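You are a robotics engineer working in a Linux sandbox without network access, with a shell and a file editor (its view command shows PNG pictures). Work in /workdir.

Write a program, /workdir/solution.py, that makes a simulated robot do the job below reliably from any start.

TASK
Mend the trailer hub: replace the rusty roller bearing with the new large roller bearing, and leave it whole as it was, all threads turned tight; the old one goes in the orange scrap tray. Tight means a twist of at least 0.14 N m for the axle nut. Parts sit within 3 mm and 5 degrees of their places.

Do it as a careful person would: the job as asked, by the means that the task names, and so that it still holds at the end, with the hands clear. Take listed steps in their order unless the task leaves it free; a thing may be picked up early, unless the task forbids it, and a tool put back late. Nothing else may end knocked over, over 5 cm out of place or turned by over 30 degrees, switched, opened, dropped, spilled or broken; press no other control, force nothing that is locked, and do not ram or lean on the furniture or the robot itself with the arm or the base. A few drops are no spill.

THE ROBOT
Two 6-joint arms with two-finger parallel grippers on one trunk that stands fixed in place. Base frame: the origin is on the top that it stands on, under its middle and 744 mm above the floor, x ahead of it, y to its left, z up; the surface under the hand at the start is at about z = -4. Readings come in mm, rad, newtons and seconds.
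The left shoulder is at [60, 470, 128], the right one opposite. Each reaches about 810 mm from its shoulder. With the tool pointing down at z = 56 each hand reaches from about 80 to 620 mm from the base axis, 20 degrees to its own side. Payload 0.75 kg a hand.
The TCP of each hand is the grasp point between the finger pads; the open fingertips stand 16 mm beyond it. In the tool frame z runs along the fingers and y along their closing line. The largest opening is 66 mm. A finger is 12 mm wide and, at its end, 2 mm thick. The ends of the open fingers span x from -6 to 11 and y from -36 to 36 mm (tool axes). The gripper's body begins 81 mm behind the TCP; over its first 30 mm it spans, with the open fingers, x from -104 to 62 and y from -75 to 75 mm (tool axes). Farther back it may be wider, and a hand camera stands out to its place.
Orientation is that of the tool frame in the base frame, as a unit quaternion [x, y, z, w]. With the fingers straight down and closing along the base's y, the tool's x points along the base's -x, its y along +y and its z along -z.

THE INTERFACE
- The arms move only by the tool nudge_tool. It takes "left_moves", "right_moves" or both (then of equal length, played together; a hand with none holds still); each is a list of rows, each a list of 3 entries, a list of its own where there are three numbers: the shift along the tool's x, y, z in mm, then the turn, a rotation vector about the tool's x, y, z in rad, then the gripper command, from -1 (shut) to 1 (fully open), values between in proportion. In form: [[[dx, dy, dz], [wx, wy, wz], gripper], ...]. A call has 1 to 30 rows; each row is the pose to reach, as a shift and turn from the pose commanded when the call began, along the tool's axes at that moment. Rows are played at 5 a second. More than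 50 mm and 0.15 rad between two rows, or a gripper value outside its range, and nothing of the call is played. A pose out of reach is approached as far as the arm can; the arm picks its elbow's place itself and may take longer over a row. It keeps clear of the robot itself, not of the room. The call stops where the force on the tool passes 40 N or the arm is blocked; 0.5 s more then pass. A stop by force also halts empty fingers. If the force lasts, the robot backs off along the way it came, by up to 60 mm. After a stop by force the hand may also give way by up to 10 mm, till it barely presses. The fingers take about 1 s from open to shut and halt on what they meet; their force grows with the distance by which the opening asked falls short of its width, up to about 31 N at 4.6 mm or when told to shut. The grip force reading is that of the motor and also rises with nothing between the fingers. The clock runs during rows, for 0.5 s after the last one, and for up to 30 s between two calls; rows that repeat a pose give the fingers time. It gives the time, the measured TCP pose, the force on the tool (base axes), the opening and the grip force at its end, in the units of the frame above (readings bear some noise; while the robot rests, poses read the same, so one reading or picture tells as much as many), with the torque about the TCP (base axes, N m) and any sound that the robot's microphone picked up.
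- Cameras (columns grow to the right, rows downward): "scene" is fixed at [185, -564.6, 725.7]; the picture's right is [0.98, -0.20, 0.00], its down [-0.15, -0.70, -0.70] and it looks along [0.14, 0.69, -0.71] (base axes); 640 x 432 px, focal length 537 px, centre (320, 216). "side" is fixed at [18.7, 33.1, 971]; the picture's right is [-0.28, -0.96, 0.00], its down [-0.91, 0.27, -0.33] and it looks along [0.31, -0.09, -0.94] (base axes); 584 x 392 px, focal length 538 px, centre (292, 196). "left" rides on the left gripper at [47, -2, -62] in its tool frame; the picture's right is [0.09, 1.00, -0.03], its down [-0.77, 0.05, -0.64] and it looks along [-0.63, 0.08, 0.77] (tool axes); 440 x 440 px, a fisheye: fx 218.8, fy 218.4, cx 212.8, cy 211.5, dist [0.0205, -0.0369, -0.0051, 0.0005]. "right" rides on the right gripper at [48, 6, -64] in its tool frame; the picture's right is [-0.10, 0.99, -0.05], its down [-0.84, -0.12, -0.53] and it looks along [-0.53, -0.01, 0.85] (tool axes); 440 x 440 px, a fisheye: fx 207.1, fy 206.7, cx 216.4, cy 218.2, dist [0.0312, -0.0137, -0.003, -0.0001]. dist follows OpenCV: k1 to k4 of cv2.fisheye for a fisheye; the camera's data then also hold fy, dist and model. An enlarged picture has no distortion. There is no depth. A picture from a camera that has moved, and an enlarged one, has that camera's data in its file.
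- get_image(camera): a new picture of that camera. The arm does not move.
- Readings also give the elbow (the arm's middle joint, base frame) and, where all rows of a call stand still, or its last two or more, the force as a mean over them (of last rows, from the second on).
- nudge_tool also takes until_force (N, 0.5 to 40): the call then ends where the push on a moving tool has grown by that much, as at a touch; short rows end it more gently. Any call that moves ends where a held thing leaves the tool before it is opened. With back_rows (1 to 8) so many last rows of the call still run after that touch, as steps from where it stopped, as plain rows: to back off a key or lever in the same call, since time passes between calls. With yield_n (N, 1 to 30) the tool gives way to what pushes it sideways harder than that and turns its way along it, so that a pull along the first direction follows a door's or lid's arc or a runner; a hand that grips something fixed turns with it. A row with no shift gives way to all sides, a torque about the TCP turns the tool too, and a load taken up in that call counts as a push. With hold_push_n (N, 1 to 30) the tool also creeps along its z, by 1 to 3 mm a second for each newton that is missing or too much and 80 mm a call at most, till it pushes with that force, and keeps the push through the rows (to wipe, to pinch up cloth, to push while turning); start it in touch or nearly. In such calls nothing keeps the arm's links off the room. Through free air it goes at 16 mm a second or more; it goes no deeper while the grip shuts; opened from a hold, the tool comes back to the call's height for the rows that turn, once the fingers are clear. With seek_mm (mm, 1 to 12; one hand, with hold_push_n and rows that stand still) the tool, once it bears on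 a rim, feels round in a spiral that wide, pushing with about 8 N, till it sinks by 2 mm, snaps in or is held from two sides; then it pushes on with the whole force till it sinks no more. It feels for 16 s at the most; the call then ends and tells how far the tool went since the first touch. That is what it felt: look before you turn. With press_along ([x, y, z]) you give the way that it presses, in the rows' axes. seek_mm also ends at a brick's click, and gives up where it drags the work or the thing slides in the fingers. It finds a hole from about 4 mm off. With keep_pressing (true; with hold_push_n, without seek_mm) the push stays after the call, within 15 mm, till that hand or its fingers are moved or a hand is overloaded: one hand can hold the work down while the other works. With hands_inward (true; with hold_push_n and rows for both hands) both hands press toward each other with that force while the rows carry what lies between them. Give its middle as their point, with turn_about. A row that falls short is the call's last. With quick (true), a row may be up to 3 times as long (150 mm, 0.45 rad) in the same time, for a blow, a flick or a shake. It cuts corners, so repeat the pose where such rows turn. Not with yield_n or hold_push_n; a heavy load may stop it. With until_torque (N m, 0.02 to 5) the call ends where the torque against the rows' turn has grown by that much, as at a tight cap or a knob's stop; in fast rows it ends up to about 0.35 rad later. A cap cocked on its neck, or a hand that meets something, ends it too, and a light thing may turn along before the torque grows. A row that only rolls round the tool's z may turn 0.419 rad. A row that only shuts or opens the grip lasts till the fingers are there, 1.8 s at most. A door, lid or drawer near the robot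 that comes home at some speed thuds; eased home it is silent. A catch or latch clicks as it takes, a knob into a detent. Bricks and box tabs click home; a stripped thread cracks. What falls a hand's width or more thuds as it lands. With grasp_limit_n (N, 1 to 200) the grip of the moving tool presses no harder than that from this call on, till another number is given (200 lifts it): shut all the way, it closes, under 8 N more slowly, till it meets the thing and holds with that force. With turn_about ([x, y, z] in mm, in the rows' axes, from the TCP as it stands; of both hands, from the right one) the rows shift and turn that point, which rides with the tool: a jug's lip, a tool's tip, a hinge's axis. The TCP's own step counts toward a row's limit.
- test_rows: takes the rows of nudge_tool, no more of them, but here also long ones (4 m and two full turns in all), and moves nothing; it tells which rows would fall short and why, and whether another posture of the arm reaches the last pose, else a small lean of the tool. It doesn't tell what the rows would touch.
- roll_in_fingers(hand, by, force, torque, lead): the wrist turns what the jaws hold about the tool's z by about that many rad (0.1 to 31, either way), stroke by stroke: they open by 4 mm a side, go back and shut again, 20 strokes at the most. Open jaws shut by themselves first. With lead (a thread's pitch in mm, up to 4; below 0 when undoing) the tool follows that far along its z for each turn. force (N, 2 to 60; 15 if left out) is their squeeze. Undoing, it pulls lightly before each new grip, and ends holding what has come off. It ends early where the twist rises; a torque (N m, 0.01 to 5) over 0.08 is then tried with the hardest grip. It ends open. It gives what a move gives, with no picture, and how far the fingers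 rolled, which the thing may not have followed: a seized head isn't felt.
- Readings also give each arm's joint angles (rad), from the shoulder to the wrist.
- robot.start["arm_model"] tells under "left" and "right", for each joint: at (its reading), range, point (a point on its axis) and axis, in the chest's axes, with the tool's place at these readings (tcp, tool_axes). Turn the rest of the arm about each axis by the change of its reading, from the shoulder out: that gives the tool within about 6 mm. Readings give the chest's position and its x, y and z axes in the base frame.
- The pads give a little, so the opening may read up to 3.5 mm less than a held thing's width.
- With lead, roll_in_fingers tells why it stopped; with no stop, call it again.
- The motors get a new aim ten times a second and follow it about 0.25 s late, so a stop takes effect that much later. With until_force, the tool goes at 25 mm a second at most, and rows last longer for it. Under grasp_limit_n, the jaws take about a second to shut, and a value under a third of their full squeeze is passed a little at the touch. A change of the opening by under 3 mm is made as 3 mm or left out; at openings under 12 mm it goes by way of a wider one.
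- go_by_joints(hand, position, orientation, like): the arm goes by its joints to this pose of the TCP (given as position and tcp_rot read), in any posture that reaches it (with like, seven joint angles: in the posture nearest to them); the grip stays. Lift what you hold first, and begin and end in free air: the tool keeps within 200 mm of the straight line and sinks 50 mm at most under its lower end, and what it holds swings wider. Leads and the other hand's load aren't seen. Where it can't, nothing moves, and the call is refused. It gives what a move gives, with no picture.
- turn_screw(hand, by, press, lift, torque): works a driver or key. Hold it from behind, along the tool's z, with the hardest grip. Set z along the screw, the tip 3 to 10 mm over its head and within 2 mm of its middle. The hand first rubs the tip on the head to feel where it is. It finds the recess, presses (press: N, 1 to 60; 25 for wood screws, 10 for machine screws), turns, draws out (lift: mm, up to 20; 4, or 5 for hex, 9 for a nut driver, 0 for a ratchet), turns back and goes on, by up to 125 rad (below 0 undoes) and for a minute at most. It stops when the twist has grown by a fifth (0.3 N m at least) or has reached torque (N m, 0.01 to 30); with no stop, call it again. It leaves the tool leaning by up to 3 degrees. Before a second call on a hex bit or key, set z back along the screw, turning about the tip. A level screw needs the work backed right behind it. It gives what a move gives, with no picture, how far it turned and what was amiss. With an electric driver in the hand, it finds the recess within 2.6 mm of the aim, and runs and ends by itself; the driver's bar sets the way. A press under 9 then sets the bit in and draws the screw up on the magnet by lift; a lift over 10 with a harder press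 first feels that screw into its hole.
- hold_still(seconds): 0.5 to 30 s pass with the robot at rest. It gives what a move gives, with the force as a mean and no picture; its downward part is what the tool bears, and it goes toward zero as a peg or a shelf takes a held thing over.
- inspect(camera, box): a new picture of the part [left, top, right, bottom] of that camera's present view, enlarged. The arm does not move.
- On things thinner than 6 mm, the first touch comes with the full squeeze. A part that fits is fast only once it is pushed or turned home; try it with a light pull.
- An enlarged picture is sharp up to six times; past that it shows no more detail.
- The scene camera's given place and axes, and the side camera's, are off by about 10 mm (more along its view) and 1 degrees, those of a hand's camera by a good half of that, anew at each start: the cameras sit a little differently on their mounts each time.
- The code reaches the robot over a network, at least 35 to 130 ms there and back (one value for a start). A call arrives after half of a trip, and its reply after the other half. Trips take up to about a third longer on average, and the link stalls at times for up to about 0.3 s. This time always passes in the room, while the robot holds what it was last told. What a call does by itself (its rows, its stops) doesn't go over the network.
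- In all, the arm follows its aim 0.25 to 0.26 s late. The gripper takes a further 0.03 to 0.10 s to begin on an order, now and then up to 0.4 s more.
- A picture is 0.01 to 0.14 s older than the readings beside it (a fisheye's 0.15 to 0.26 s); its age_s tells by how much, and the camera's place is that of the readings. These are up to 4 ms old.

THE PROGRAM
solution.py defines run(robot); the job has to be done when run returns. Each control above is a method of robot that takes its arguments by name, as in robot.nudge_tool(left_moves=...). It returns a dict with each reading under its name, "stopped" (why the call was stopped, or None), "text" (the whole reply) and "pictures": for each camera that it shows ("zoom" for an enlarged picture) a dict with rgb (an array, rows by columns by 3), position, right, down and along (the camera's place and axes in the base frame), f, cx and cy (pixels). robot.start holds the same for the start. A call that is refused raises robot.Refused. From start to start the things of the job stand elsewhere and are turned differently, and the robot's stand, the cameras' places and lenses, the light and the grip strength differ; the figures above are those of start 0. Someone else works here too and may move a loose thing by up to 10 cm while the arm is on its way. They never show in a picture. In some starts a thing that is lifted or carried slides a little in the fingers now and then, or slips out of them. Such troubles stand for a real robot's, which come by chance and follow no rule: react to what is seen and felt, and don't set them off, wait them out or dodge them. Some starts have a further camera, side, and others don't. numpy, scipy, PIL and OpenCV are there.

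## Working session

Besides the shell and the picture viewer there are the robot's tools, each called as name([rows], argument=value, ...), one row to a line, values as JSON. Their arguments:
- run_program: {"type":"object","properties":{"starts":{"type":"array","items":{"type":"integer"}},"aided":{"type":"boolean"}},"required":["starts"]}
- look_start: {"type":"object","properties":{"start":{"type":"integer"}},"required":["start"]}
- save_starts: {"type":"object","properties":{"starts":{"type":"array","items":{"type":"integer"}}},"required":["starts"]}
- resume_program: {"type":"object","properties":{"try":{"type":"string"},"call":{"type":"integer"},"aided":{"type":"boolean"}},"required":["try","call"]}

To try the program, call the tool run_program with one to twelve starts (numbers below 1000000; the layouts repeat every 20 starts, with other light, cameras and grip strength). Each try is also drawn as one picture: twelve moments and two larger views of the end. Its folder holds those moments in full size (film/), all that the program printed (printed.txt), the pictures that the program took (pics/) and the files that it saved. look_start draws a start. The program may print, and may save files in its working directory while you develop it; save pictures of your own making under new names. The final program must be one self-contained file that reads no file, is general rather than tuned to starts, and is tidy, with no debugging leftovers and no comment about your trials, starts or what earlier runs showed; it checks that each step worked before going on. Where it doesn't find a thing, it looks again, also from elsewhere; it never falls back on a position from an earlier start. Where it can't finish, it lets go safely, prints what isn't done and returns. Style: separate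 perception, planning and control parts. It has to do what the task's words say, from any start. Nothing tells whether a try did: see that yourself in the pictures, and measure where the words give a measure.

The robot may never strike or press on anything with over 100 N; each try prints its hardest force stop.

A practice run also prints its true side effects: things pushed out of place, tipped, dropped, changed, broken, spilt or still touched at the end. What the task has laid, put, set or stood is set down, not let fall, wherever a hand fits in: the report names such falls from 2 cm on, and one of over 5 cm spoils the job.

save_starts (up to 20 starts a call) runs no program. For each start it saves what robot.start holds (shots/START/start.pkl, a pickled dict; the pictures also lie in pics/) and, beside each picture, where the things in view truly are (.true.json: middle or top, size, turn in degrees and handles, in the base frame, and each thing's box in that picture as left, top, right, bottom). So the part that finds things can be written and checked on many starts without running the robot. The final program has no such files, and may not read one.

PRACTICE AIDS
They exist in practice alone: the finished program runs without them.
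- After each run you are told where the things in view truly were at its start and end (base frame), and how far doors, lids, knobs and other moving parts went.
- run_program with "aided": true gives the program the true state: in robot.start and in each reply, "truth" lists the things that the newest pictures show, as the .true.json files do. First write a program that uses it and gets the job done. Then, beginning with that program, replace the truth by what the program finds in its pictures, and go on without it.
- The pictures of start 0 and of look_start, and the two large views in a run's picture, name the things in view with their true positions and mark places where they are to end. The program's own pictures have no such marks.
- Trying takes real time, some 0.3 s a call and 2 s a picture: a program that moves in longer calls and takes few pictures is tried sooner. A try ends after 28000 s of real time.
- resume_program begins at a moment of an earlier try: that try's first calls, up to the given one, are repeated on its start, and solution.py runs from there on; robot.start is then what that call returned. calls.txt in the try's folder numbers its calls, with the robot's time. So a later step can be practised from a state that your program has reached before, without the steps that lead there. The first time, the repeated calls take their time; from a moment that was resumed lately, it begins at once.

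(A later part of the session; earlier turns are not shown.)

```bash
cd /workdir && ls && wc -l src/*.py && cat src/70_job.py
```

```text
br.sh
brief.sh
build.py
devhooks.py
devlib.py
ed.py
exp.py
exp_drop.py
exp_full.py
exp_steps.py
exph.py
final_055.py
last.sh
pics
runs
seg.sh
shots
solution.py
src
src_bak_054
start0
sum.sh
tools
view
  191 src/10_geometry.py
  231 src/20_views.py
  307 src/30_shapes.py
  232 src/35_parts.py
  170 src/45_planning.py
  301 src/50_control.py
  364 src/60_skills.py
  232 src/70_job.py
 2028 total
# =============================================================================
# The job
# =============================================================================

STACK = (NEW, HUB, SMALL, WASHER, NUT, CAP)
MOST_TRIES = 7  # of any one step
SEARCH_PLACES = [np.array([x, y, 0.0]) for x in (220, 390) for y in (-270, -90, 90, 270)]


def find_hub(rig, survey):
    """Find the hub by its red cap and measure it from close by. Gives the nearer arm and the bodies."""
    level = CAP.seat + 12
    for cap in peaks(paint_on_level(survey, "red", level, 40), level, 3):
        arm, other = sorted(rig.arms.values(), key=lambda one: level_distance(one.chain.shoulder, cap))
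        rig.glide({other: rest_pose(other)})
        bodies = assembled_hub(cap - (level + 4) * UP, 1.0, 0.0)
        for reach, yaws in ((20, (-0.9, 0.9)), (5, (1.5, 0.5, -0.5, -1.5))):
            spindle, views = bodies[0], []
            for yaw in yaws:
                rig.glide({arm: vantage(arm, spindle.pose.p, 155 + reach, yaw, 40)})
                views.append(rig.look(arm, np.vstack([body.hull(reach + 5) for body in bodies[1:]])))
            rig.zoom_gains = white_balance(views)
            for view in views:
                view.gains = rig.zoom_gains if view.dist is None else view.gains
            bodies = measure_hub(views, spindle, reach)
            if bodies is None:
                break
        else:
            return arm, bodies
    raise Failure("the hub is not to be seen")


class Job:
    """Decides from what lies where which step comes next, and has the hands do it."""

    def __init__(self, robot):
        self.rig = Rig(robot)
        calibration = calibrate(self.rig)
        survey = [shot.view for shot in calibration.shots]
        arm, bodies = find_hub(self.rig, survey)
        self.bench = Bench(arm, *bodies, survey, calibration.room_points())
        self.fitter = Fitter(self.rig, arm, self.bench)
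        self.helper = Hand(self.rig, next(one for one in self.rig.arms.values() if one is not arm), self.bench)
        self.fitted = set()   # parts that were seen to be on their seats
        self.misfits = set()  # parts that were seen not to be, and have to come off again
        self.tray_checked = False

    def use(self, hand):
        """Get the other hand out of the way."""
        (self.helper if hand is self.fitter else self.fitter).rest()
        return hand

    def nearest_hand(self, point):
        return min((self.fitter, self.helper), key=lambda hand: level_distance(hand.arm.chain.shoulder, point))

    def hand_for(self, point):
        """The fitter if it reaches the point easily, else the nearer hand."""
        arm = self.fitter.arm
        easy = arm.reaches(tool_at(point + 60 * UP, arm.bearing_to(point)))
        return self.fitter if easy else self.nearest_hand(point)

    def next_step(self):
        bench = self.bench
        if self.fitter.part or self.helper.part:
            return self.free_hand, self.fitter.part or self.helper.part
        if bench.lost:
            return self.find, min(bench.lost, key=lambda part: part.seat)
        due = next((part for part in STACK if part not in self.fitted), None)
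        staying = {*self.fitted, *bench.riders, due} - self.misfits
        in_the_way = [part for part in bench.bodies
                      if (bench.on_spindle(part) or bench.on_hub(part)) and part not in staying]
        if in_the_way:
            return self.take_off, max(in_the_way, key=bench.top)
        if not bench.in_tray(RUSTY):
            return self.scrap, RUSTY
        if due:
            return self.put_on, due
        return None if self.tray_checked else (self.check_tray, RUSTY)

    def finish(self):
        """Do step after step; after a mishap, free the hands and go on from how things lie."""
        tries = collections.Counter()
        for step, part in iter(self.next_step, None):
            tries[step, part] += 1
            if tries[step, part] > MOST_TRIES:
                return
            checkpoint(self, f'{step.__name__} {part.name}')  #DBG
            try:
                step(part)
            except Failure as mishap:
                print(f"Mishap: {mishap}.")

    def free_hand(self, part):
        """Put down what a hand still holds."""
        hand = self.fitter if self.fitter.part is part else self.helper
        if not self.bench.on_spindle(part) or self.bench.rise(part) > (14 if part is NUT else 6):
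            hand.lift()
            self.park(hand)
        else:
            hand.let_go()

    def views_of(self, points, height):
        hand = self.use(self.hand_for(points.mean(0)))
        return hand.views_around(points, (-0.6, 0.6), height)

    def guesses(self, part):
        """Where a lost part may be: where it was, on the spindle, close by, or anywhere on the bench."""
        bench, body = self.bench, self.bench.bodies[part]
        yield body
        if level_distance(body.middle, bench.spindle.pose.p) < 50:
            for z in np.arange(bench.seated(part).pose.p[2] + 10, bench.spindle_top + 10, 22):
                yield body.standing(bench.spindle.pose.at_height(z).p)
        for place in sorted([body.middle, *SEARCH_PLACES], key=lambda place: level_distance(place, body.middle)):
            trial = body.standing([*place[:2], bench.table])
            views = self.views_of(trial.pose.p + ring(130, 0), 155)
            shifts = lattice([130, 130, 0], 4.0)
            open_places = in_work_area(bench, self.rig.arms.values(), trial.middle + shifts)
            for other in set(bench.bodies) - bench.lost:
                open_places &= level_distance(trial.middle + shifts, bench.bodies[other].middle) > 15
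            yield from best_trials(views, [trial], shifts[open_places], 2.0, [], 3)

    def find(self, part):
        """Look closely at guess after guess; the part may lie tilted, and scrap either way up."""
        bench = self.bench
        tilts = np.vstack([ring(angle, 0)[::3] for angle in (0.33, 0.66)])
        for guess in self.guesses(part):
            trials = [guess] + [guess.turned(tilt) for tilt in tilts if part is not HUB]
            if part is RUSTY:
                trials.append(Body(guess.shape.upside_down(), guess.pose, guess.scale))
            views = self.views_of(guess.hull(25), max(35, bench.table + 90 - guess.middle[2]))
            sighting = locate(views, trials, lattice([15, 15, 12], 3.0), 3.0, [3, 3, 3, 5, 5, 15],
                              bench.others(part, guess.middle))
            if sighting.sure and sighting.support > 0.5 and sighting.body.heights()[0] > bench.table - 6:
                return bench.put(part, sighting.body)
        raise Failure(f"the {part.name} is not to be found")

    def park(self, hand, to_pass_on=False):
        foot = plan_parking(self.bench, hand.part, list(self.rig.arms.values()), to_pass_on)
        try:
            hand.set_down(foot)
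        except Failure:
            self.bench.busy[level_distance(CELLS, foot) < 40] = True
            raise

    def fetch(self, hand, part):
        """Have the hand lift the part; where it cannot reach, the other hand passes it on."""
        if self.hand_for(self.bench.bodies[part].pose.p) is not hand and not plan_grip(hand.arm, self.bench, part, 0.0):
            giver = self.use(self.helper if hand is self.fitter else self.fitter)
            giver.take(part)
            giver.lift()
            self.park(giver, to_pass_on=True)
        self.use(hand).take(part)
        hand.lift()

    def take_off(self, part):
        hand = self.use(self.fitter)
        self.misfits.discard(part)
        if part is RUSTY:
            return self.scrap(part)
        if part is CAP:
            hand.pull_cap()
        elif part is NUT:
            hand.undo_nut()
        else:
            hand.take(part)
        hand.lift()
        self.park(hand)

    def look_at_tray(self):
        bench = self.bench
        for height, yaw in ((150, 0.0), (150, 0.8), (190, -0.8), (190, 0.0)):
            hand = self.use(self.hand_for(bench.tray.pose.p))
            hand.open(FULL_OPENING)
            hand.travel(vantage(hand.arm, bench.tray.pose.p, height, yaw, 0))
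            tray = find_tray(self.rig.look(hand.arm), bench.table)
            if tray is not None:
                bench.tray = tray
                print('   tray', tray.pose.p, tray.size, np.degrees(tray.pose.heading))  #DBG
                return
        raise Failure("the scrap tray is not to be seen")

    def scrap(self, part):
        self.look_at_tray()
        tray = self.bench.tray
        hand = self.hand_for(tray.pose.p)
        self.fetch(hand, part)
        hand.set_down(tray.pose.p)
        self.look_at_tray()

    def check_tray(self, part):
        """See at the end that the scrapped part is still in the tray."""
        self.look_at_tray()
        self.hand_for(self.bench.tray.pose.p).glance(part, 16)
        self.tray_checked = True

    def put_on(self, part):
        hand, bench = self.use(self.fitter), self.bench
        if not bench.on_spindle(part):
            self.fetch(hand, part)
            {NUT: hand.start_nut, CAP: hand.press_cap}.get(part, hand.slide_on)()
        loose = (part is NUT and not hand.tighten_nut()) or (part is CAP and not hand.cap_snapped)
        if not hand.examine(part) or loose:
            self.misfits.add(part)
            raise Failure(f"the {part.name} is not home on its seat")
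        self.fitted.update(bench.load(part))

    def leave(self):
        """Put down whatever is held and take the hands away."""
        for hand in (self.fitter, self.helper):
            with contextlib.suppress(Failure):
                if hand.part:
                    self.free_hand(hand.part)
            with contextlib.suppress(Failure):
                if hand.part:
                    hand.let_go()
                hand.rest()

    def not_done(self):
        undone = [f"the {part.name} is not fitted" for part in STACK if part not in self.fitted]
        return undone + ["the rusty bearing is not in the tray"] * (not self.bench.in_tray(RUSTY))


def run(robot):
    try:
        job = Job(robot)
    except Failure as mishap:
        print(f"Nothing is done: {mishap}.")
        return
    job.finish()
    job.leave()
    undone = job.not_done()
    print(f"Not done: {'; '.join(undone)}." if undone else "The hub is mended.")
```

```bash
cd /workdir && cat src/60_skills.py
```

```text
# =============================================================================
# Control: what a hand does with the parts
# =============================================================================


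class Hand:
    """Looks at, takes, carries and sets down parts with one arm."""

    def __init__(self, rig, arm, bench):
        self.rig, self.arm, self.bench = rig, arm, bench
        self.part = None   # what it holds
        self.grasp = None  # that part's pose in the tool's frame
        self.width = 0.0   # what the fingers read when they took it

    # ----- moving -----

    def move(self, goal, pace=30.0, free=True, **stops):
        """Go straight to a pose. Tells whether one of the given stops ended the move."""
        stopped = self.rig.glide({self.arm: goal}, pace, free, **stops)
        self.check_hold(stopped)
        if stopped and not stops:
            raise Failure(f"the {self.arm.hand} hand was stopped: {stopped}")
        return bool(stopped)

    def lower(self, goal):
        """Go down to a pose in short stages, so as not to press hard on anything that is in the way."""
        for z in np.arange(goal.p[2], max(self.arm.pose.p[2] - 4, goal.p[2] + 1), 16.0)[::-1]:
            self.move(goal.at_height(z), 6.0, free=False)
            print('     lag', round(self.arm.pose.p[2] - z, 1), self.part and self.part.name)  #DBG
            if self.arm.pose.p[2] > z + 9:
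                self.move(self.arm.pose.shifted(10 * UP), 6.0)
                raise Failure(f"something is under the {self.arm.hand} hand")

    def bear(self, force):
        """Pull (or, below zero, press) with this force. Gives how far the hand rose."""
        before = self.arm.pose.p[2]
        self.check_hold(self.rig.bear(self.arm, force))
        return self.arm.pose.p[2] - before

    def check_hold(self, stopped):
        """Keep track of the held part, and notice when it has left the fingers."""
        part = self.part
        if part is None:
            return
        if stopped:
            self.rig.call("hold_still", seconds=1.0)
        self.bench.put(part, self.bench.bodies[part].at(self.arm.pose @ self.grasp))
        if self.arm.opening < self.width - 8:
            self.open(opening_for(part, self.bench.scale))
            self.bench.note_fall(part)
            raise Failure(f"the {part.name} slipped out of the fingers")

    def travel(self, goal):
        for pose in plan_way(self.arm, self.bench, self.part, goal):
            self.move(pose, 20.0 if self.part else 30.0)
            if not self.arm.aim_known:
                self.rig.restate_aim(self.arm)
                self.move(pose)
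            if np.linalg.norm(self.arm.pose.apply(PAD) - pose.apply(PAD)) > 25:
                self.arm.forget_aim()
                raise Failure(f"the {self.arm.hand} hand did not get where it was sent")

    def rest(self):
        if level_distance(self.arm.pose.p, rest_pose(self.arm).p) > 30:
            self.travel(rest_pose(self.arm))

    # ----- looking -----

    def glance(self, part, reach):
        """Check from where the hand is that the part lies about where it should."""
        self.confirm(part, [self.rig.look(self.arm, self.bench.bodies[part].hull(reach + 6))], reach)

    def confirm(self, part, views, reach):
        """Find a part in the views, along the spindle or around its place, and what rides topmost on it."""
        bench = self.bench
        body, topmost = bench.bodies[part], bench.load(part)[-1]
        if bench.on_spindle(part):
            foot = bench.spindle.pose.at_height(body.pose.p[2]).p
            shifts, doubt = lattice([1, 1, max(reach, 8)], 2.0), [0.7, 0.7, 2, 1.5, 1.5, 15]
        else:
            foot, shifts, doubt = body.pose.p, lattice([reach, reach, 0], 2.0), [2, 2, 1, 1, 1, 15]
        askew = body.pose.tilt > 0.1 or level_distance(foot, body.pose.p) > 3
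        sighting = locate(views, [body.standing(foot)] + [body] * int(askew), shifts, 2.0, doubt,
                          bench.others(part, foot))
        if not sighting.sure:
            bench.lost.add(part)
            raise Failure(f"the {part.name} is not where it was")
        bench.put(part, sighting.body)
        if topmost is not part:
            self.confirm(topmost, views, 6)
            if topmost not in bench.riders:
                raise Failure(f"the {topmost.name} has shifted on the hub")

    def views_around(self, points, yaws=(-1.0, 0.0, 1.0), least_height=25.0):
        """Pictures of the points from several sides."""
        middle = points.mean(0)
        views = []
        self.open(FULL_OPENING)
        for yaw in sorted(yaws, key=lambda yaw: -yaw * self.arm.yaw(self.arm.pose)):
            self.travel(clear_vantage(self.arm, self.bench, middle, yaw, least_height))
            views.append(self.rig.look(self.arm, points))
        return views

    def examine(self, part):
        """Measure from several sides how a part sits on the spindle. Tells whether it is on its seat."""
        self.confirm(part, self.views_around(self.bench.bodies[part].hull(18)), 14)
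        return abs(self.bench.rise(part)) < 2.0 and self.bench.bodies[part].pose.tilt < np.radians(4)

    def check_grasp(self, slide=6):
        """See how the held part sits in the fingers."""
        body = self.bench.bodies[self.part]
        view = self.rig.look(self.arm, body.hull(10))
        axes, pivot = view.tool.R, view.tool.apply(PAD - [0, 0, 6])
        trials = [body.turned(axes[:, 1] * angle, pivot) for angle in (0, -0.12, 0.12, -0.25, 0.25)]
        riders = [self.bench.bodies[rider] for rider in self.bench.load(self.part)[1:]]
        sighting = locate([view], trials, lattice([6, 0, slide], 2.0) @ axes.T, 2.0, [2, 0.7, 1.5, 1, 3, 2], riders, axes)
        print('     grasp change', (view.tool.inverse() @ sighting.body.pose).p - self.grasp.p, np.degrees(axes.T @ turn_of(sighting.body.pose.R @ body.pose.R.T)))  #DBG
        if sighting.sure:
            self.grasp = view.tool.inverse() @ sighting.body.pose
        self.check_hold(None)

    # ----- taking and setting down -----

    def open(self, opening):
        self.part, self.arm.load = None, 0.0
        if abs(self.arm.asked_opening - opening) > 1:
            self.rig.set_fingers(self.arm, opening)

    def shut_on(self, part, **options):
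        self.rig.set_fingers(self.arm, 0.0, **options)
        if abs(self.arm.opening - part.width * self.bench.scale) > 4:
            self.open(opening_for(part, self.bench.scale))
            self.bench.lost.add(part)
            raise Failure(f"the fingers missed the {part.name}")
        grasp = self.arm.pose.inverse() @ self.bench.bodies[part].pose
        self.part, self.width = part, self.arm.opening
        self.grasp = grasp.shifted([0, -grasp.apply(UP * part.grip)[1], 0])

    def take(self, part):
        """Grip a part, looking twice on the way down."""
        grip = plan_grip(self.arm, self.bench, part)
        if grip is None:
            raise Failure(f"the {self.arm.hand} hand cannot get at the {part.name}")
        self.open(FULL_OPENING)
        for gap, reach in ((40, 16), (10, 6)):
            self.travel(grip.shifted(UP * (self.bench.top(part) + gap - grip.apply(PAD)[2])))
            before = self.bench.bodies[part].pose
            self.glance(part, reach)
            after = self.bench.bodies[part].pose
            spin = wrapped(after.heading - before.heading, part.shape.PERIOD) if part.shape.PERIOD else 0.0
            grip = grip.turned(spin * UP, before.p).shifted(after.p - before.p)
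        self.open(opening_for(part, self.bench.scale))
        self.lower(grip)
        self.rig.trim(self.arm, grip.apply(PAD))
        self.shut_on(part)

    def lift(self):
        """Lift the held part; from the spindle, till it is clear of the spindle's top."""
        foot = self.bench.bodies[self.part].pose.p + CARRY_HEIGHT * UP
        if self.bench.on_spindle(self.part):
            foot = self.bench.spindle.pose.at_height(self.bench.spindle_top + LIFT_MARGIN).p
        self.arm.load = self.part.weight
        self.move(holding_upright(self.grasp, foot, self.arm.pose.heading), 6.0)

    def let_go(self, still_pressing=0.0):
        part = self.part
        self.arm.load = 0.0
        self.bear(-still_pressing)
        self.open(opening_for(part, self.bench.scale))
        self.move(self.arm.pose.at_height(self.bench.top(part) + FINGERTIP + 15), 10.0)
        self.open(FULL_OPENING)

    def set_down(self, foot):
        """Stand the held part on its foot, and see that it stays there."""
        part = self.part
        heading = plan_release(self.arm, self.bench, part, self.grasp, foot)
        self.travel(holding_upright(self.grasp, foot + CARRY_HEIGHT * UP, heading))
        self.check_grasp()
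        self.lower(holding_upright(self.grasp, foot + 5 * UP, heading))
        for sink in (1.0, 3.0, 5.0):
            self.move(holding_upright(self.grasp, foot - sink * UP, heading), 3.0, free=False)
            if self.bench.bodies[part].heights()[0] < foot[2] + 1.0:
                break
        self.let_go()
        self.bench.put(part, self.bench.bodies[part].standing(foot))
        self.glance(part, 8)


class Fitter(Hand):
    """A hand that also takes parts off the spindle and puts them on."""

    TIGHT = 0.33  # the twist that the nut is given

    # ----- the parts that slide on -----

    def on_axis(self, z, yaw=None):
        """The pose that holds the part on the spindle's axis with its foot at this height."""
        if yaw is None:
            return holding_on_spindle(self.arm, self.bench, self.part, self.grasp, z)
        foot = self.bench.spindle.pose.at_height(z).p
        return holding_upright(self.grasp, foot, self.arm.bearing_to(foot) + yaw)

    def centre(self, z, yaw=None):
        """Lower the held part along the axis till its foot is at this height."""
        self.lower(self.on_axis(z, yaw))
        up = UP * self.part.shape.height * self.bench.scale / 2
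        self.rig.trim(self.arm, self.bench.spindle.pose.at_height(z).p + up, self.grasp.apply(up), height=3.0)
        self.check_hold(None)

    def bring_over(self, yaw=None):
        z = self.bench.spindle_top + LIFT_MARGIN
        self.travel(self.on_axis(z, yaw))
        self.check_grasp()
        self.centre(z - 5, yaw)

    def slide_on(self):
        """Lower the held part along the spindle onto its seat."""
        part, bench = self.part, self.bench
        seat = bench.seated(part).pose.p[2]
        self.bring_over()
        for z in np.arange(seat + 8, bench.spindle_top - 6, 15.0)[::-1]:
            self.centre(z)
        self.move(self.on_axis(seat - 2), 3.0, free=False)
        self.arm.load = 0.0
        self.bear(-6.0)
        self.let_go()

    # ----- the nut -----

    def upright_at(self, z, yaw):
        """The upright tool with its fingertips round the axis at this height."""
        point = self.bench.spindle.pose.at_height(z).p
        return tool_at(point, self.arm.bearing_to(point) + yaw)

    def stroke(self, yaw, z, most_torque):
        """Turn the held part to this yaw. Gives the angle turned and whether the torque ended it."""
        before = self.arm.yaw(self.arm.pose)
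        stopped = self.move(self.upright_at(z, yaw), free=False, until_torque=most_torque)
        return self.arm.yaw(self.arm.pose) - before, stopped

    def grip_nut(self, way):
        """Grip the nut by its flats, with the wrist wound back for a stroke this way."""
        bench = self.bench

        def grip(gap):
            body = bench.bodies[NUT]
            start = -way * (STROKE - 0.4)
            yaw = start + wrapped(body.pose.heading - self.arm.bearing_to(body.middle) - start, NUT.shape.PERIOD)
            return self.upright_at(body.place(UP * NUT.grip)[2] + gap, yaw)

        self.open(opening_for(NUT, bench.scale) + 8)
        if not self.arm.aim_known or level_distance(self.arm.pose.apply(PAD), bench.spindle.pose.p) > 5:
            self.travel(grip(25.0))
        self.move(grip(1.0), 6.0)
        self.glance(NUT, 4)
        self.move(grip(0.0), 3.0)
        self.rig.trim(self.arm, grip(0.0).apply(PAD), within=0.8, height=1.2)
        self.shut_on(NUT)

    def turn_nut(self, way, most_torque):
        """One stroke on the nut; counter-clockwise (1) undoes it. Tells whether the torque ended it."""
        self.grip_nut(way)
        body, lead = self.bench.bodies[NUT], PITCH * self.bench.scale / (2 * np.pi)
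        rise = lead * (way * STROKE - self.arm.yaw(self.arm.pose))
        angle, stopped = self.stroke(way * STROKE, body.place(UP * NUT.grip)[2] + rise, most_torque)
        self.bench.put(NUT, body.turned(angle * UP).shifted(angle * lead * UP))
        self.grasp = self.arm.pose.inverse() @ self.bench.bodies[NUT].pose
        return stopped

    def undo_nut(self):
        """Unscrew the nut; ends with the nut in the fingers."""
        self.examine(NUT)
        for _ in range(16):
            near_the_end = self.bench.rise(NUT) > (THREAD_LENGTH - 3) * self.bench.scale
            self.turn_nut(1, 0.25 if near_the_end else 0.8)
            if near_the_end:
                if self.comes_off(15.0):
                    return
                self.bear(0.0)
        raise Failure("the nut does not come off")

    def comes_off(self, force):
        """Pull at the held part for as long as it follows. Tells whether it came."""
        free = self.arm.pose.p[2] + 4
        while self.bear(force) > 0.6:
            if self.arm.pose.p[2] > free:
                return True
        return False

    def start_nut(self):
        """Set the held nut on the thread and turn it till the thread has it."""
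        start = self.bench.seated(NUT, THREAD_LENGTH * self.bench.scale).pose.p[2]
        self.bring_over(STROKE)
        self.move(self.on_axis(start - 2, STROKE), 3.0, free=False)
        self.stroke(-STROKE, self.arm.pose.apply(PAD)[2] - 2.5, 0.2)
        self.let_go()

    def tighten_nut(self):
        """Run the nut down and give it its twist. Tells whether it came tight."""
        self.examine(NUT)
        tight = any(self.turn_nut(-1, 0.2) and self.twist() for _ in range(14))
        self.let_go()
        return tight

    def twist(self):
        """Twist the gripped nut clockwise by the wrist's spring. Tells whether it withstood that."""
        arm = self.arm
        for _ in range(6):
            before, aim = arm.q[5], arm.aim.copy()
            aim[5] = before - SIDE[arm.hand] * self.TIGHT / STIFFNESS[5]
            self.check_hold(self.rig.play({arm: [aim, aim]}))
            if abs(arm.q[5] - before) < 0.006 and abs(arm.torque[2]) > 0.7 * self.TIGHT:
                return True
        return False

    # ----- the cap -----

    def draw_steadily(self):
        """Pull till the held cap is heard to unclip, then keep drawing it. Tells whether the hand rose."""
        for force in (10.0, 16.0, 22.0, 28.0):
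            if "pop" not in self.rig.clip_sounds and self.comes_off(force):
                return True
        for _ in range(15):
            if self.comes_off(17.0):
                return True
            self.rig.call("hold_still", seconds=10.0)
        return False

    def pull_cap(self):
        """Pull the cap off; where it holds fast, work it loose by turning. Ends holding it."""
        for attempt in range(6):
            self.rig.clip_sounds.clear()
            self.take(CAP)
            if attempt:
                self.stroke(STROKE, self.arm.pose.apply(PAD)[2] + 2, 0.5)
            while self.draw_steadily():
                rise = self.bench.rise(CAP)
                self.check_grasp(10)
                if self.bench.rise(CAP) > 12:
                    return
                if self.bench.rise(CAP) < rise - 2:
                    break
            self.let_go()
        raise Failure("the cap does not come off")

    def press_cap(self):
        """Set the held cap on the hub and push it, harder and harder, till it is heard to snap in."""
        seat = self.bench.seated(CAP).pose.p[2]
        self.rig.clip_sounds.clear()
        self.bring_over()
        self.centre(seat + 20)
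        self.centre(seat + 7)
        self.move(self.on_axis(seat - 1), 3.0, free=False)
        for force in (15.0, 24.0, 30.0, 35.0, 40.0):
            if not self.cap_snapped:
                self.bear(-force)
                self.rig.call("hold_still", seconds=1.5)
        self.let_go(5.0)

    @property
    def cap_snapped(self):
        return self.rig.clip_sounds[-1:] == ["snap"]
```

```bash
cd /workdir && cat src/35_parts.py src/45_planning.py
```

```text
# =============================================================================
# Perception: the parts of the hub, and what lies where on the bench
# =============================================================================


@dataclass(eq=False)
class Part:
    """A part at its usual size; the size of this start is measured."""
    name: str
    shape: Shape
    seat: float    # the height of its foot over the table when it is in its place
    grip: float    # the height over its foot to which the fingertips go down
    width: float   # what the fingers read when they hold it
    weight: float


def large_bearing_shape(paint):
    return Shape(paint, [(9.8, 0, "o"), (16.5, 0, "*"), (21.7, 0, "o*"), (21.7, 1.7, "o"), (19.8, 14.3, "*"),
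                         (19.8, 16, "o*"), (15.4, 16, "o"), (9.8, 16, "o")])


CAP = Part("dust cap", Shape("red", [(0, 0, ""), (22.5, 0, "o*"), (24.6, 0, "o|*"), (24.6, 28.5, "o*"),
                                     (21.3, 33, "o*"), (0, 33, "")]), 98.5, 11.0, 47.3, 0.3)
NUT = Part("axle nut", NutShape("brass", [(8, 0, "o*"), (12.95, 0, "*"), (12.95, 11.4, "*"), (8, 11.4, "o")]),
           112.0, 2.5, 22.0, 0.2)
WASHER = Part("washer", Shape("steel", [(8.4, 0, "o"), (19.3, 0.3, "o"), (19.3, 4.5, "o*"), (8.4, 4.8, "o")]),
              107.2, 1.2, 37.5, 0.3)
SMALL = Part("small bearing", Shape("brass", [(9.8, 0, "o"), (12.5, 0, "*"), (16, 0, "o"), (17.8, 15.5, "*"),
                                              (17.8, 17.3, "o*"), (14, 17.3, "o"), (9.8, 17.3, "o")]),
             89.9, 9.5, 34.5, 0.5)
HUB = Part("hub", HubShape("steel", [(21, 0, "o"), (25.5, 0, "o"), (25.5, 7.5, ""), (52.4, 7.5, "o"),
                                     (52.4, 15.5, "o"), (25.5, 15.5, ""), (25.5, 53.8, "o"), (19.5, 53.8, "")]),
           42.5, 28.0, 50.5, 5.0)
RUSTY = Part("rusty bearing", large_bearing_shape("rust"), 38.6, 7.0, 41.7, 0.8)
NEW = Part("new bearing", large_bearing_shape("brass"), 38.6, 7.0, 41.7, 0.8)

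SPINDLE = Shape("steel", [(0, 0, ""), (75, 0, ""), (75, 10, ""), (26, 12, ""), (26, 20, ""), (15, 25, ""),
                          (15, 38.6, ""), (9.3, 38.6, ""), (9.3, 102.7, ""), (7.4, 106, ""), (7.4, 120.8, ""),
                          (4.8, 122.7, ""), (4.8, 128.3, ""), (0, 128.3, "")])
PITCH = 1.93         # of the axle's thread
THREAD_LENGTH = 11.0  # how far the nut runs on it
TRAY_FLOOR, TRAY_RIM = 4.0, 28.0
TRUNK = np.vstack([ring(60 if z < 60 else 35, z) for z in range(0, 300, 15)])  # the robot's own post

CELL = 2.5
CELLS = np.stack(np.meshgrid(np.arange(60, 560, CELL), np.arange(-480, 480, CELL), [0.0], indexing="ij"), -1)[:, :, 0]


def seen_cells(view, z):
    """Which cells of the level at height z the view shows well, and their pixels."""
    points = CELLS + z * UP
    steep = unit(points - view.pose.p)[..., 2] < -0.35
    return view.shows(points, 6) & steep & ~behind_fingers(view, points, 6.0), view.project(points)


def paint_on_level(views, paint, z, size):
    """For each cell of a level: the share of the views that show the paint around it."""
    votes, count = np.zeros((2,) + CELLS.shape[:2])
    for view in views:
        seen, pixels = seen_cells(view, z)
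        votes += seen * sample(paint_map(view, paint), pixels)
        count += seen
    return cv2.blur(votes / (count + 2), (int(size / CELL) | 1,) * 2)


def peaks(values, z, count):
    """The places of the highest values that lie apart."""
    values = values.copy()
    for _ in range(count):
        place = CELLS.reshape(-1, 3)[values.argmax()] + z * UP
        values[level_distance(CELLS, place) < 60] = -np.inf
        yield place


def busy_cells(view, table):
    """Which cells of the table the view shows, and which of them have edges in them."""
    seen, pixels = seen_cells(view, table)
    contrast = np.linalg.norm(np.dstack(slopes(view, 1.2)), axis=-1)
    return seen, seen & (sample(contrast, pixels) > 22)


def assembled_hub(foot, scale, heading, cap_rise=0.0, hub_shift=(0.0, 0.0)):
    return [Body(SPINDLE, Pose(foot), scale),
            Body(CAP.shape, Pose(foot + UP * (CAP.seat * scale + cap_rise)), scale),
            Body(HUB.shape, Pose(foot + np.r_[hub_shift, HUB.seat * scale], turn(heading * UP)), scale)]


def measure_hub(views, spindle, reach):
    """Fit the assembled hub near an estimate. Gives the spindle, the cap and the hub, or None."""
    _, cap, _ = assembled_hub(spindle.pose.p, spindle.scale, 0.0)
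    found = locate(views, [cap], lattice([reach] * 3, 2.5), 2.5, [3, 3, 3, 0.01, 0.01, 0.01])
    if found.paint < 0.5:
        return None
    top = found.body.place(UP * CAP.shape.height)
    trials = [assembled_hub(top - UP * (CAP.seat + CAP.shape.height) * scale, scale, heading)[2]
              for scale in np.arange(0.92, 1.09, 0.02) for heading in np.arange(0, HUB.shape.PERIOD, 0.1)]
    hub = best_trials(views, trials, np.zeros((1, 3)), 1.2, [found.body])[0]
    foot, heading = hub.pose.p - UP * HUB.seat * hub.scale, hub.pose.heading
    bodies, support = fit_bodies(
        views, lambda x: assembled_hub(foot + x[:3], hub.scale + x[3] / 100, heading + x[4] / 50, x[5], x[6:]),
        [3, 3, 5, 3, 5, 0.4, 0.7, 0.7])
    DEV['fits'].append(([getattr(v,'k',0) for v in views], bodies, support)); print('hub', bodies[0].pose.p, round(bodies[0].scale, 3), round(support, 2))  #DBG
    return bodies if support > 0.35 else None


@dataclass
class Tray:
    pose: Pose  # the middle of its floor; y runs along its longer side
    size: np.ndarray

    @property
    def floor(self):
        return self.pose.apply(lattice([*self.size / 2 - 10, 0], 10.0))

    @property
    def skin(self):
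        round_about = ring(1, 0, np.linspace(0, 2 * np.pi, 96))
        wall = round_about / np.abs(round_about).max(1, keepdims=True) * np.r_[self.size / 2 - 1.5, 0]
        return self.pose.apply(np.vstack([wall + UP * z for z in (5, 15, TRAY_RIM - TRAY_FLOOR)]))


def find_tray(view, table):
    """The orange tray, if the view shows the whole of it."""
    seen, pixels = seen_cells(view, table + TRAY_RIM)
    orange = (seen & (sample(paint_map(view, "orange"), pixels) > 0.4)).astype(np.uint8)
    orange = cv2.morphologyEx(orange, cv2.MORPH_CLOSE, np.ones((5, 5), np.uint8))
    for outline in cv2.findContours(orange, cv2.RETR_EXTERNAL, cv2.CHAIN_APPROX_NONE)[0]:
        points = CELLS[outline[:, 0, 1], outline[:, 0, 0], :2].astype(np.float32)
        middle, size, degrees = cv2.minAreaRect(points)
        heading = np.radians(degrees + 90 * (size[0] > size[1]))
        size = np.sort(size)
        if 80 < size[0] < 120 and 100 < size[1] < 145 and cv2.contourArea(points) > 0.7 * size.prod():
            return Tray(Pose([*middle, table + TRAY_FLOOR], turn(heading * UP)), size)
    return None


class Bench:
    """What is known of the things on the bench."""

    def __init__(self, worker, spindle, cap, hub, survey, room_points):
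        self.worker = worker  # the arm that works at the spindle
        self.spindle, self.scale, self.table = spindle, spindle.scale, spindle.pose.p[2]
        self.hub_heading = hub.pose.heading
        self.bodies = {RUSTY: self.seated(RUSTY), HUB: hub, NUT: self.seated(NUT), CAP: cap}
        self.bodies.update({part: self.in_hub(part) for part in (SMALL, WASHER)})
        self.lost = set()  # parts that are not known to be where they were last seen
        self.busy = self._busy_in_most(survey)
        self.clutter = self._other_things(room_points)
        place = next(peaks(paint_on_level(survey, "orange", self.table + 15, 80), self.table + TRAY_FLOOR, 1))
        self.tray = Tray(Pose(place), np.array([140.0, 140.0]))
        brass = paint_on_level(survey, "brass", self.table + 14, 40) * paint_on_level(survey, "mat", self.table, 90)
        self.bodies[NEW] = Body(NEW.shape, Pose(next(peaks(brass, self.table, 1))), self.scale)
        self.lost.add(NEW)
        for place, radius in ((spindle.pose.p, 85), (self.tray.pose.p, 85), (self.bodies[NEW].pose.p, 35)):
            self.clutter = self.clutter[level_distance(self.clutter, place) > radius]

    def _busy_in_most(self, views):
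        seen, busy = np.sum([busy_cells(view, self.table) for view in views], axis=0)
        return (busy > 0.4 * seen) | (seen < 2)

    def _other_things(self, points):
        points = points[(points[:, 2] > self.table + 10) & (points[:, 2] < 280)
                        & (level_distance(points, self.spindle.pose.p) < 550)]
        points = np.unique(np.round(points / 4), axis=0) * 4
        return points[KDTree(points).query_ball_point(points, 25, return_length=True) > 4]

    @property
    def spindle_top(self):
        return self.spindle.heights()[1]

    def seated(self, part, rise=0.0):
        """The part in its place on the spindle, or so far above it."""
        foot = self.spindle.place(UP * part.seat) + rise * UP
        return Body(part.shape, Pose(foot, turn(self.hub_heading * UP)), self.scale)

    def in_hub(self, part):
        """The part in its place on the hub, wherever that is."""
        hub = self.bodies[HUB]
        return Body(part.shape, Pose(hub.place(UP * (part.seat - HUB.seat)), hub.pose.R), self.scale)

    def rise(self, part):
        return self.bodies[part].middle[2] - self.seated(part).middle[2]

    def on_spindle(self, part):
        return level_distance(self.bodies[part].middle, self.spindle.pose.p) < 15

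    def on_hub(self, part):
        hub = self.bodies[HUB]
        return part is not HUB and level_distance(self.bodies[part].middle, hub.middle) < hub.radius

    def in_tray(self, part):
        place = self.tray.pose.inverse().apply(self.bodies[part].middle)
        return bool(np.all(np.abs(place) < np.r_[self.tray.size / 2 - 10, TRAY_RIM - 8]))

    @property
    def riders(self):
        """What lies true on the hub, and so goes where that goes."""
        play = 15.0 if self.on_spindle(HUB) and self.rise(HUB) < 10 else 3.5
        return [part for part in (SMALL, WASHER) if part not in self.lost
                and np.linalg.norm(self.bodies[part].middle - self.in_hub(part).middle) < play]

    def load(self, part):
        """The part and what rides on it."""
        return [part, *self.riders] if part is HUB else [part]

    def top(self, part):
        return max(self.bodies[own].heights()[1] for own in self.load(part))

    def put(self, part, body):
        riders = self.load(part)[1:]
        self.bodies[part] = body
        self.bodies.update({rider: self.in_hub(rider) for rider in riders})
        self.lost.discard(part)

    def note_fall(self, part):
        """A fallen part is likeliest to be straight below, but it has to be looked for."""
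        body = self.bodies[part]
        foot = self.seated(part).pose if self.on_spindle(part) else body.pose.at_height(self.table)
        self.put(part, body.standing(foot.p))
        self.lost.add(part)

    def others(self, part, place):
        """The bodies that may hide some of the part if it is at this place."""
        known = [body for other, body in self.bodies.items() if other is not part and other not in self.lost]
        return [body for body in [self.spindle, *known] if level_distance(body.middle, place) < 120]

    def obstacles(self, part):
        """Points on everything but the part and what rides on it."""
        skins = [body.skin for other, body in self.bodies.items() if other not in self.load(part)]
        return np.vstack([TRUNK, self.spindle.skin, self.tray.skin, self.clutter, *skins])


# =============================================================================
# Planning: grips, ways and places
# =============================================================================

HAND_BOXES = [((-108, -78, -200), (66, 78, -74)),  # the gripper's body
              ((28, -24, -80), (70, 28, -52))]     # its camera
STROKE = 2.62        # a stroke of the wrist runs from this yaw to the opposite one
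LIFT_MARGIN = 12.0   # how high above the spindle's top a part is moved sideways ...
CARRY_HEIGHT = 42.0  # ... and above the table
HUB_REACH = 495.0    # farther out than this, the shoulder is too weak to raise the hand with the hub


def clearance(tool, opening, points):
    """How near the hand comes to the points; below zero it hits them."""
    own = tool.inverse().apply(points)
    gaps = [np.maximum(low - own, own - high) for low, high in HAND_BOXES]
    gaps += [own @ normals.T - reaches for normals, reaches in finger_wedges(opening)]
    return min(gap.max(1).min() for gap in gaps)


def clearance_under(body, points):
    """How near a carried body comes to the points."""
    return np.maximum(level_distance(points, body.middle) - body.radius, body.heights()[0] - points[:, 2]).min()


def opening_for(part, scale):
    return min(part.width * scale + 18, FULL_OPENING)


def vantage(arm, point, height, yaw=0.0, back=0.0):
    """A pose that shows the point, with the fingertips so high over it and so far short of it."""
    heading = arm.bearing_to(point) + yaw
    return arm.within_reach(tool_at(point + ring(-back, height, [heading])[0], heading))


def rest_pose(arm):
    return tool_at(np.array([250, 370 * SIDE[arm.hand], 235]), -0.4 * SIDE[arm.hand])


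def holding_upright(grasp, foot, heading):
    """The tool's pose that holds a part upright on this foot. `grasp` is its pose in the tool."""
    tool = Pose(foot) @ grasp.inverse()
    return tool.turned(UP * (heading - tool.heading), foot)


def holding_on_spindle(arm, bench, part, grasp, z):
    """The tool's pose that holds a part on the spindle's axis; the hub gets its old turn back."""
    foot = bench.spindle.pose.at_height(z).p
    heading = arm.bearing_to(foot)
    if part is HUB:
        exact = bench.hub_heading + grasp.inverse().heading
        heading = exact if abs(wrapped(exact - heading)) < 1.9 else heading + wrapped(exact - heading, np.pi / 2)
    return holding_upright(grasp, foot, heading)


def grip_headings(part, body, bearing):
    """The tool's headings at which the fingers meet the nut's flats, or pass between the studs."""
    period = part.shape.PERIOD
    if not period:
        return bearing + np.arange(-2.4, 2.5, 0.2)
    phases = [0.0] if part is NUT else period / 2 + np.array([-0.25, 0.0, 0.25])
    yaws = wrapped(body.pose.heading - bearing + np.add.outer(np.arange(0, 6.2, period), phases)).ravel()
    return bearing + yaws[np.abs(yaws) < STROKE + 0.1]


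def plan_grip(arm, bench, part, most_lean=0.65):
    """The best pose for gripping the part where it is, or None.

    The tool leans where the arm would else be too short or too weak to hold the part over the spindle.
    """
    body, obstacles = bench.bodies[part], bench.obstacles(part)
    point = body.place(UP * part.grip)
    bearing = arm.bearing_to(point)
    slides = part not in (CAP, NUT)
    options = []
    for heading, lean in itertools.product(grip_headings(part, body, bearing), np.arange(0, most_lean + 0.01, 0.08)):
        poses = [tool_at(point, heading, lean), tool_at(point + 10 * UP, heading, lean)]
        if slides and (arm is bench.worker or bench.on_spindle(part)):
            grasp = poses[0].inverse() @ body.pose
            poses.append(holding_on_spindle(arm, bench, part, grasp, bench.spindle_top + LIFT_MARGIN))
        lever = max(level_distance(pose.apply(-100 * UP), arm.chain.shoulder) for pose in poses)
        strain = max(lever - HUB_REACH, 0) * (part is HUB)
        askew = max(abs(poses[0].R[:, 1] @ body.pose.axis) - 0.07, 0)
        room = 15.0 if bench.on_spindle(part) else clearance(poses[0], opening_for(part, bench.scale), obstacles)
        if room > 0:
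            cost = abs(heading - bearing) + 8 * lean + 0.4 * max(15 - room, 0) + 0.2 * strain + 20 * askew
            options.append((cost, poses))
    for _, poses in sorted(options, key=lambda option: option[0]):
        if all(arm.reaches(pose, 0.7 if slides else 0.42) for pose in poses):
            return poses[0]
    return None


def plan_way(arm, bench, part, goal):
    """The corners of a way to the goal that runs just high enough to clear everything."""
    start, obstacles = arm.pose, bench.obstacles(part)
    opening = max(arm.opening, arm.asked_opening)

    def room(tool):
        if part is None:
            return clearance(tool, opening, obstacles)
        body = bench.bodies[part]
        return min(clearance(tool, opening, obstacles),
                   clearance_under(body.at(tool @ start.inverse() @ body.pose), obstacles) + 4 - part.weight)

    for z in np.arange(bench.table + 40, 250, 6):
        ends = [pose.at_height(max(pose.p[2], z)) for pose in (start, goal)]
        if all(room(tool) > 15 for tool in arm.poses_between(*ends, np.linspace(0, 1, 21))):
            break
    return [end for end, pose in zip(ends, (start, goal)) if z > pose.p[2] + 2] + [goal]


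def best_place(bench, radius, arms, taken):
    """The place on the table, in reach of the arms, that best has room for a thing and the fingers."""
    spindle = bench.spindle.pose.p
    busy = cv2.blur(bench.busy.astype(float), (int(2 * (radius + 10) / CELL) | 1,) * 2)
    room = KDTree(taken[:, :2]).query(CELLS[..., :2], distance_upper_bound=200)[0] - radius
    cost = level_distance(CELLS, spindle) / 100 + 6 * busy + (np.maximum(55 - room, 0) / 20) ** 2
    beyond = [CELLS[..., 0] - spindle[0] - 20, np.abs(CELLS[..., 1]) + radius - 340,
              70 + radius - CELLS[..., 0], 160 - level_distance(CELLS, np.zeros(3))]
    beyond += [np.abs(level_distance(CELLS, arm.chain.shoulder) - 395) - 155 + 1.2 * radius for arm in arms]
    cost += np.maximum(beyond, 0).sum(0) / 15
    return next(peaks(-cost, bench.table, 1))


def plan_parking(bench, part, arms, to_pass_on):
    """Where to set a part aside. Room is kept for the hub, and for passing parts between the arms."""
    taken = np.vstack([bench.obstacles(part), bench.tray.floor])
    if part is HUB or bench.on_spindle(HUB):
        place = best_place(bench, bench.bodies[HUB].radius, [bench.worker], taken)
        if part is HUB and not to_pass_on:
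            return place
        taken = np.vstack([taken] + [place + ring(radius, 0) for radius in (10, 30, 54)])
    place = best_place(bench, bench.bodies[part if to_pass_on else NEW].radius, arms, taken)
    if to_pass_on:
        return place
    return best_place(bench, bench.bodies[part].radius, [bench.worker], np.vstack([taken, place + ring(22, 0)]))


def plan_release(arm, bench, part, grasp, foot):
    """The tool's heading for setting a held part down: clear of other things, and with little turning."""
    obstacles, opening = bench.obstacles(part), opening_for(part, bench.scale)
    bearing = arm.bearing_to(foot)
    easy = wrapped(arm.pose.heading - bearing) if part is HUB else 0.0

    def cost(yaw):
        tool = holding_upright(grasp, foot, bearing + yaw)
        return (abs(yaw - easy) + 0.4 * max(15 - clearance(tool, opening, obstacles), 0)
                + 10 * (not arm.reaches(tool.shifted(20 * UP))))

    return bearing + min([easy, *np.arange(-2.4, 2.5, 0.3)], key=cost)


def in_work_area(bench, arms, places):
    """Which places a hand can look at from close by without meeting the robot or what stands behind the hub."""
    reach = np.min([level_distance(places, arm.chain.shoulder) for arm in arms], axis=0)
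    return ((reach > 220) & (reach < 640) & (level_distance(places, np.zeros(3)) > 110)
            & (places[..., 0] > 60) & (places[..., 0] < bench.spindle.pose.p[0] + 140))


def clear_vantage(arm, bench, point, yaw, least_height):
    """The lowest pose clear of everything from which the hand's camera shows the point aslant."""
    obstacles = bench.obstacles(None)
    for height in np.arange(least_height, 200, 10):
        pose = vantage(arm, point, height, yaw, 25 + height / 5)
        if clearance(pose.shifted(-15 * UP), 0.0, obstacles) > 5 and clearance(pose, FULL_OPENING, obstacles) > 15:
            break
    return pose
```

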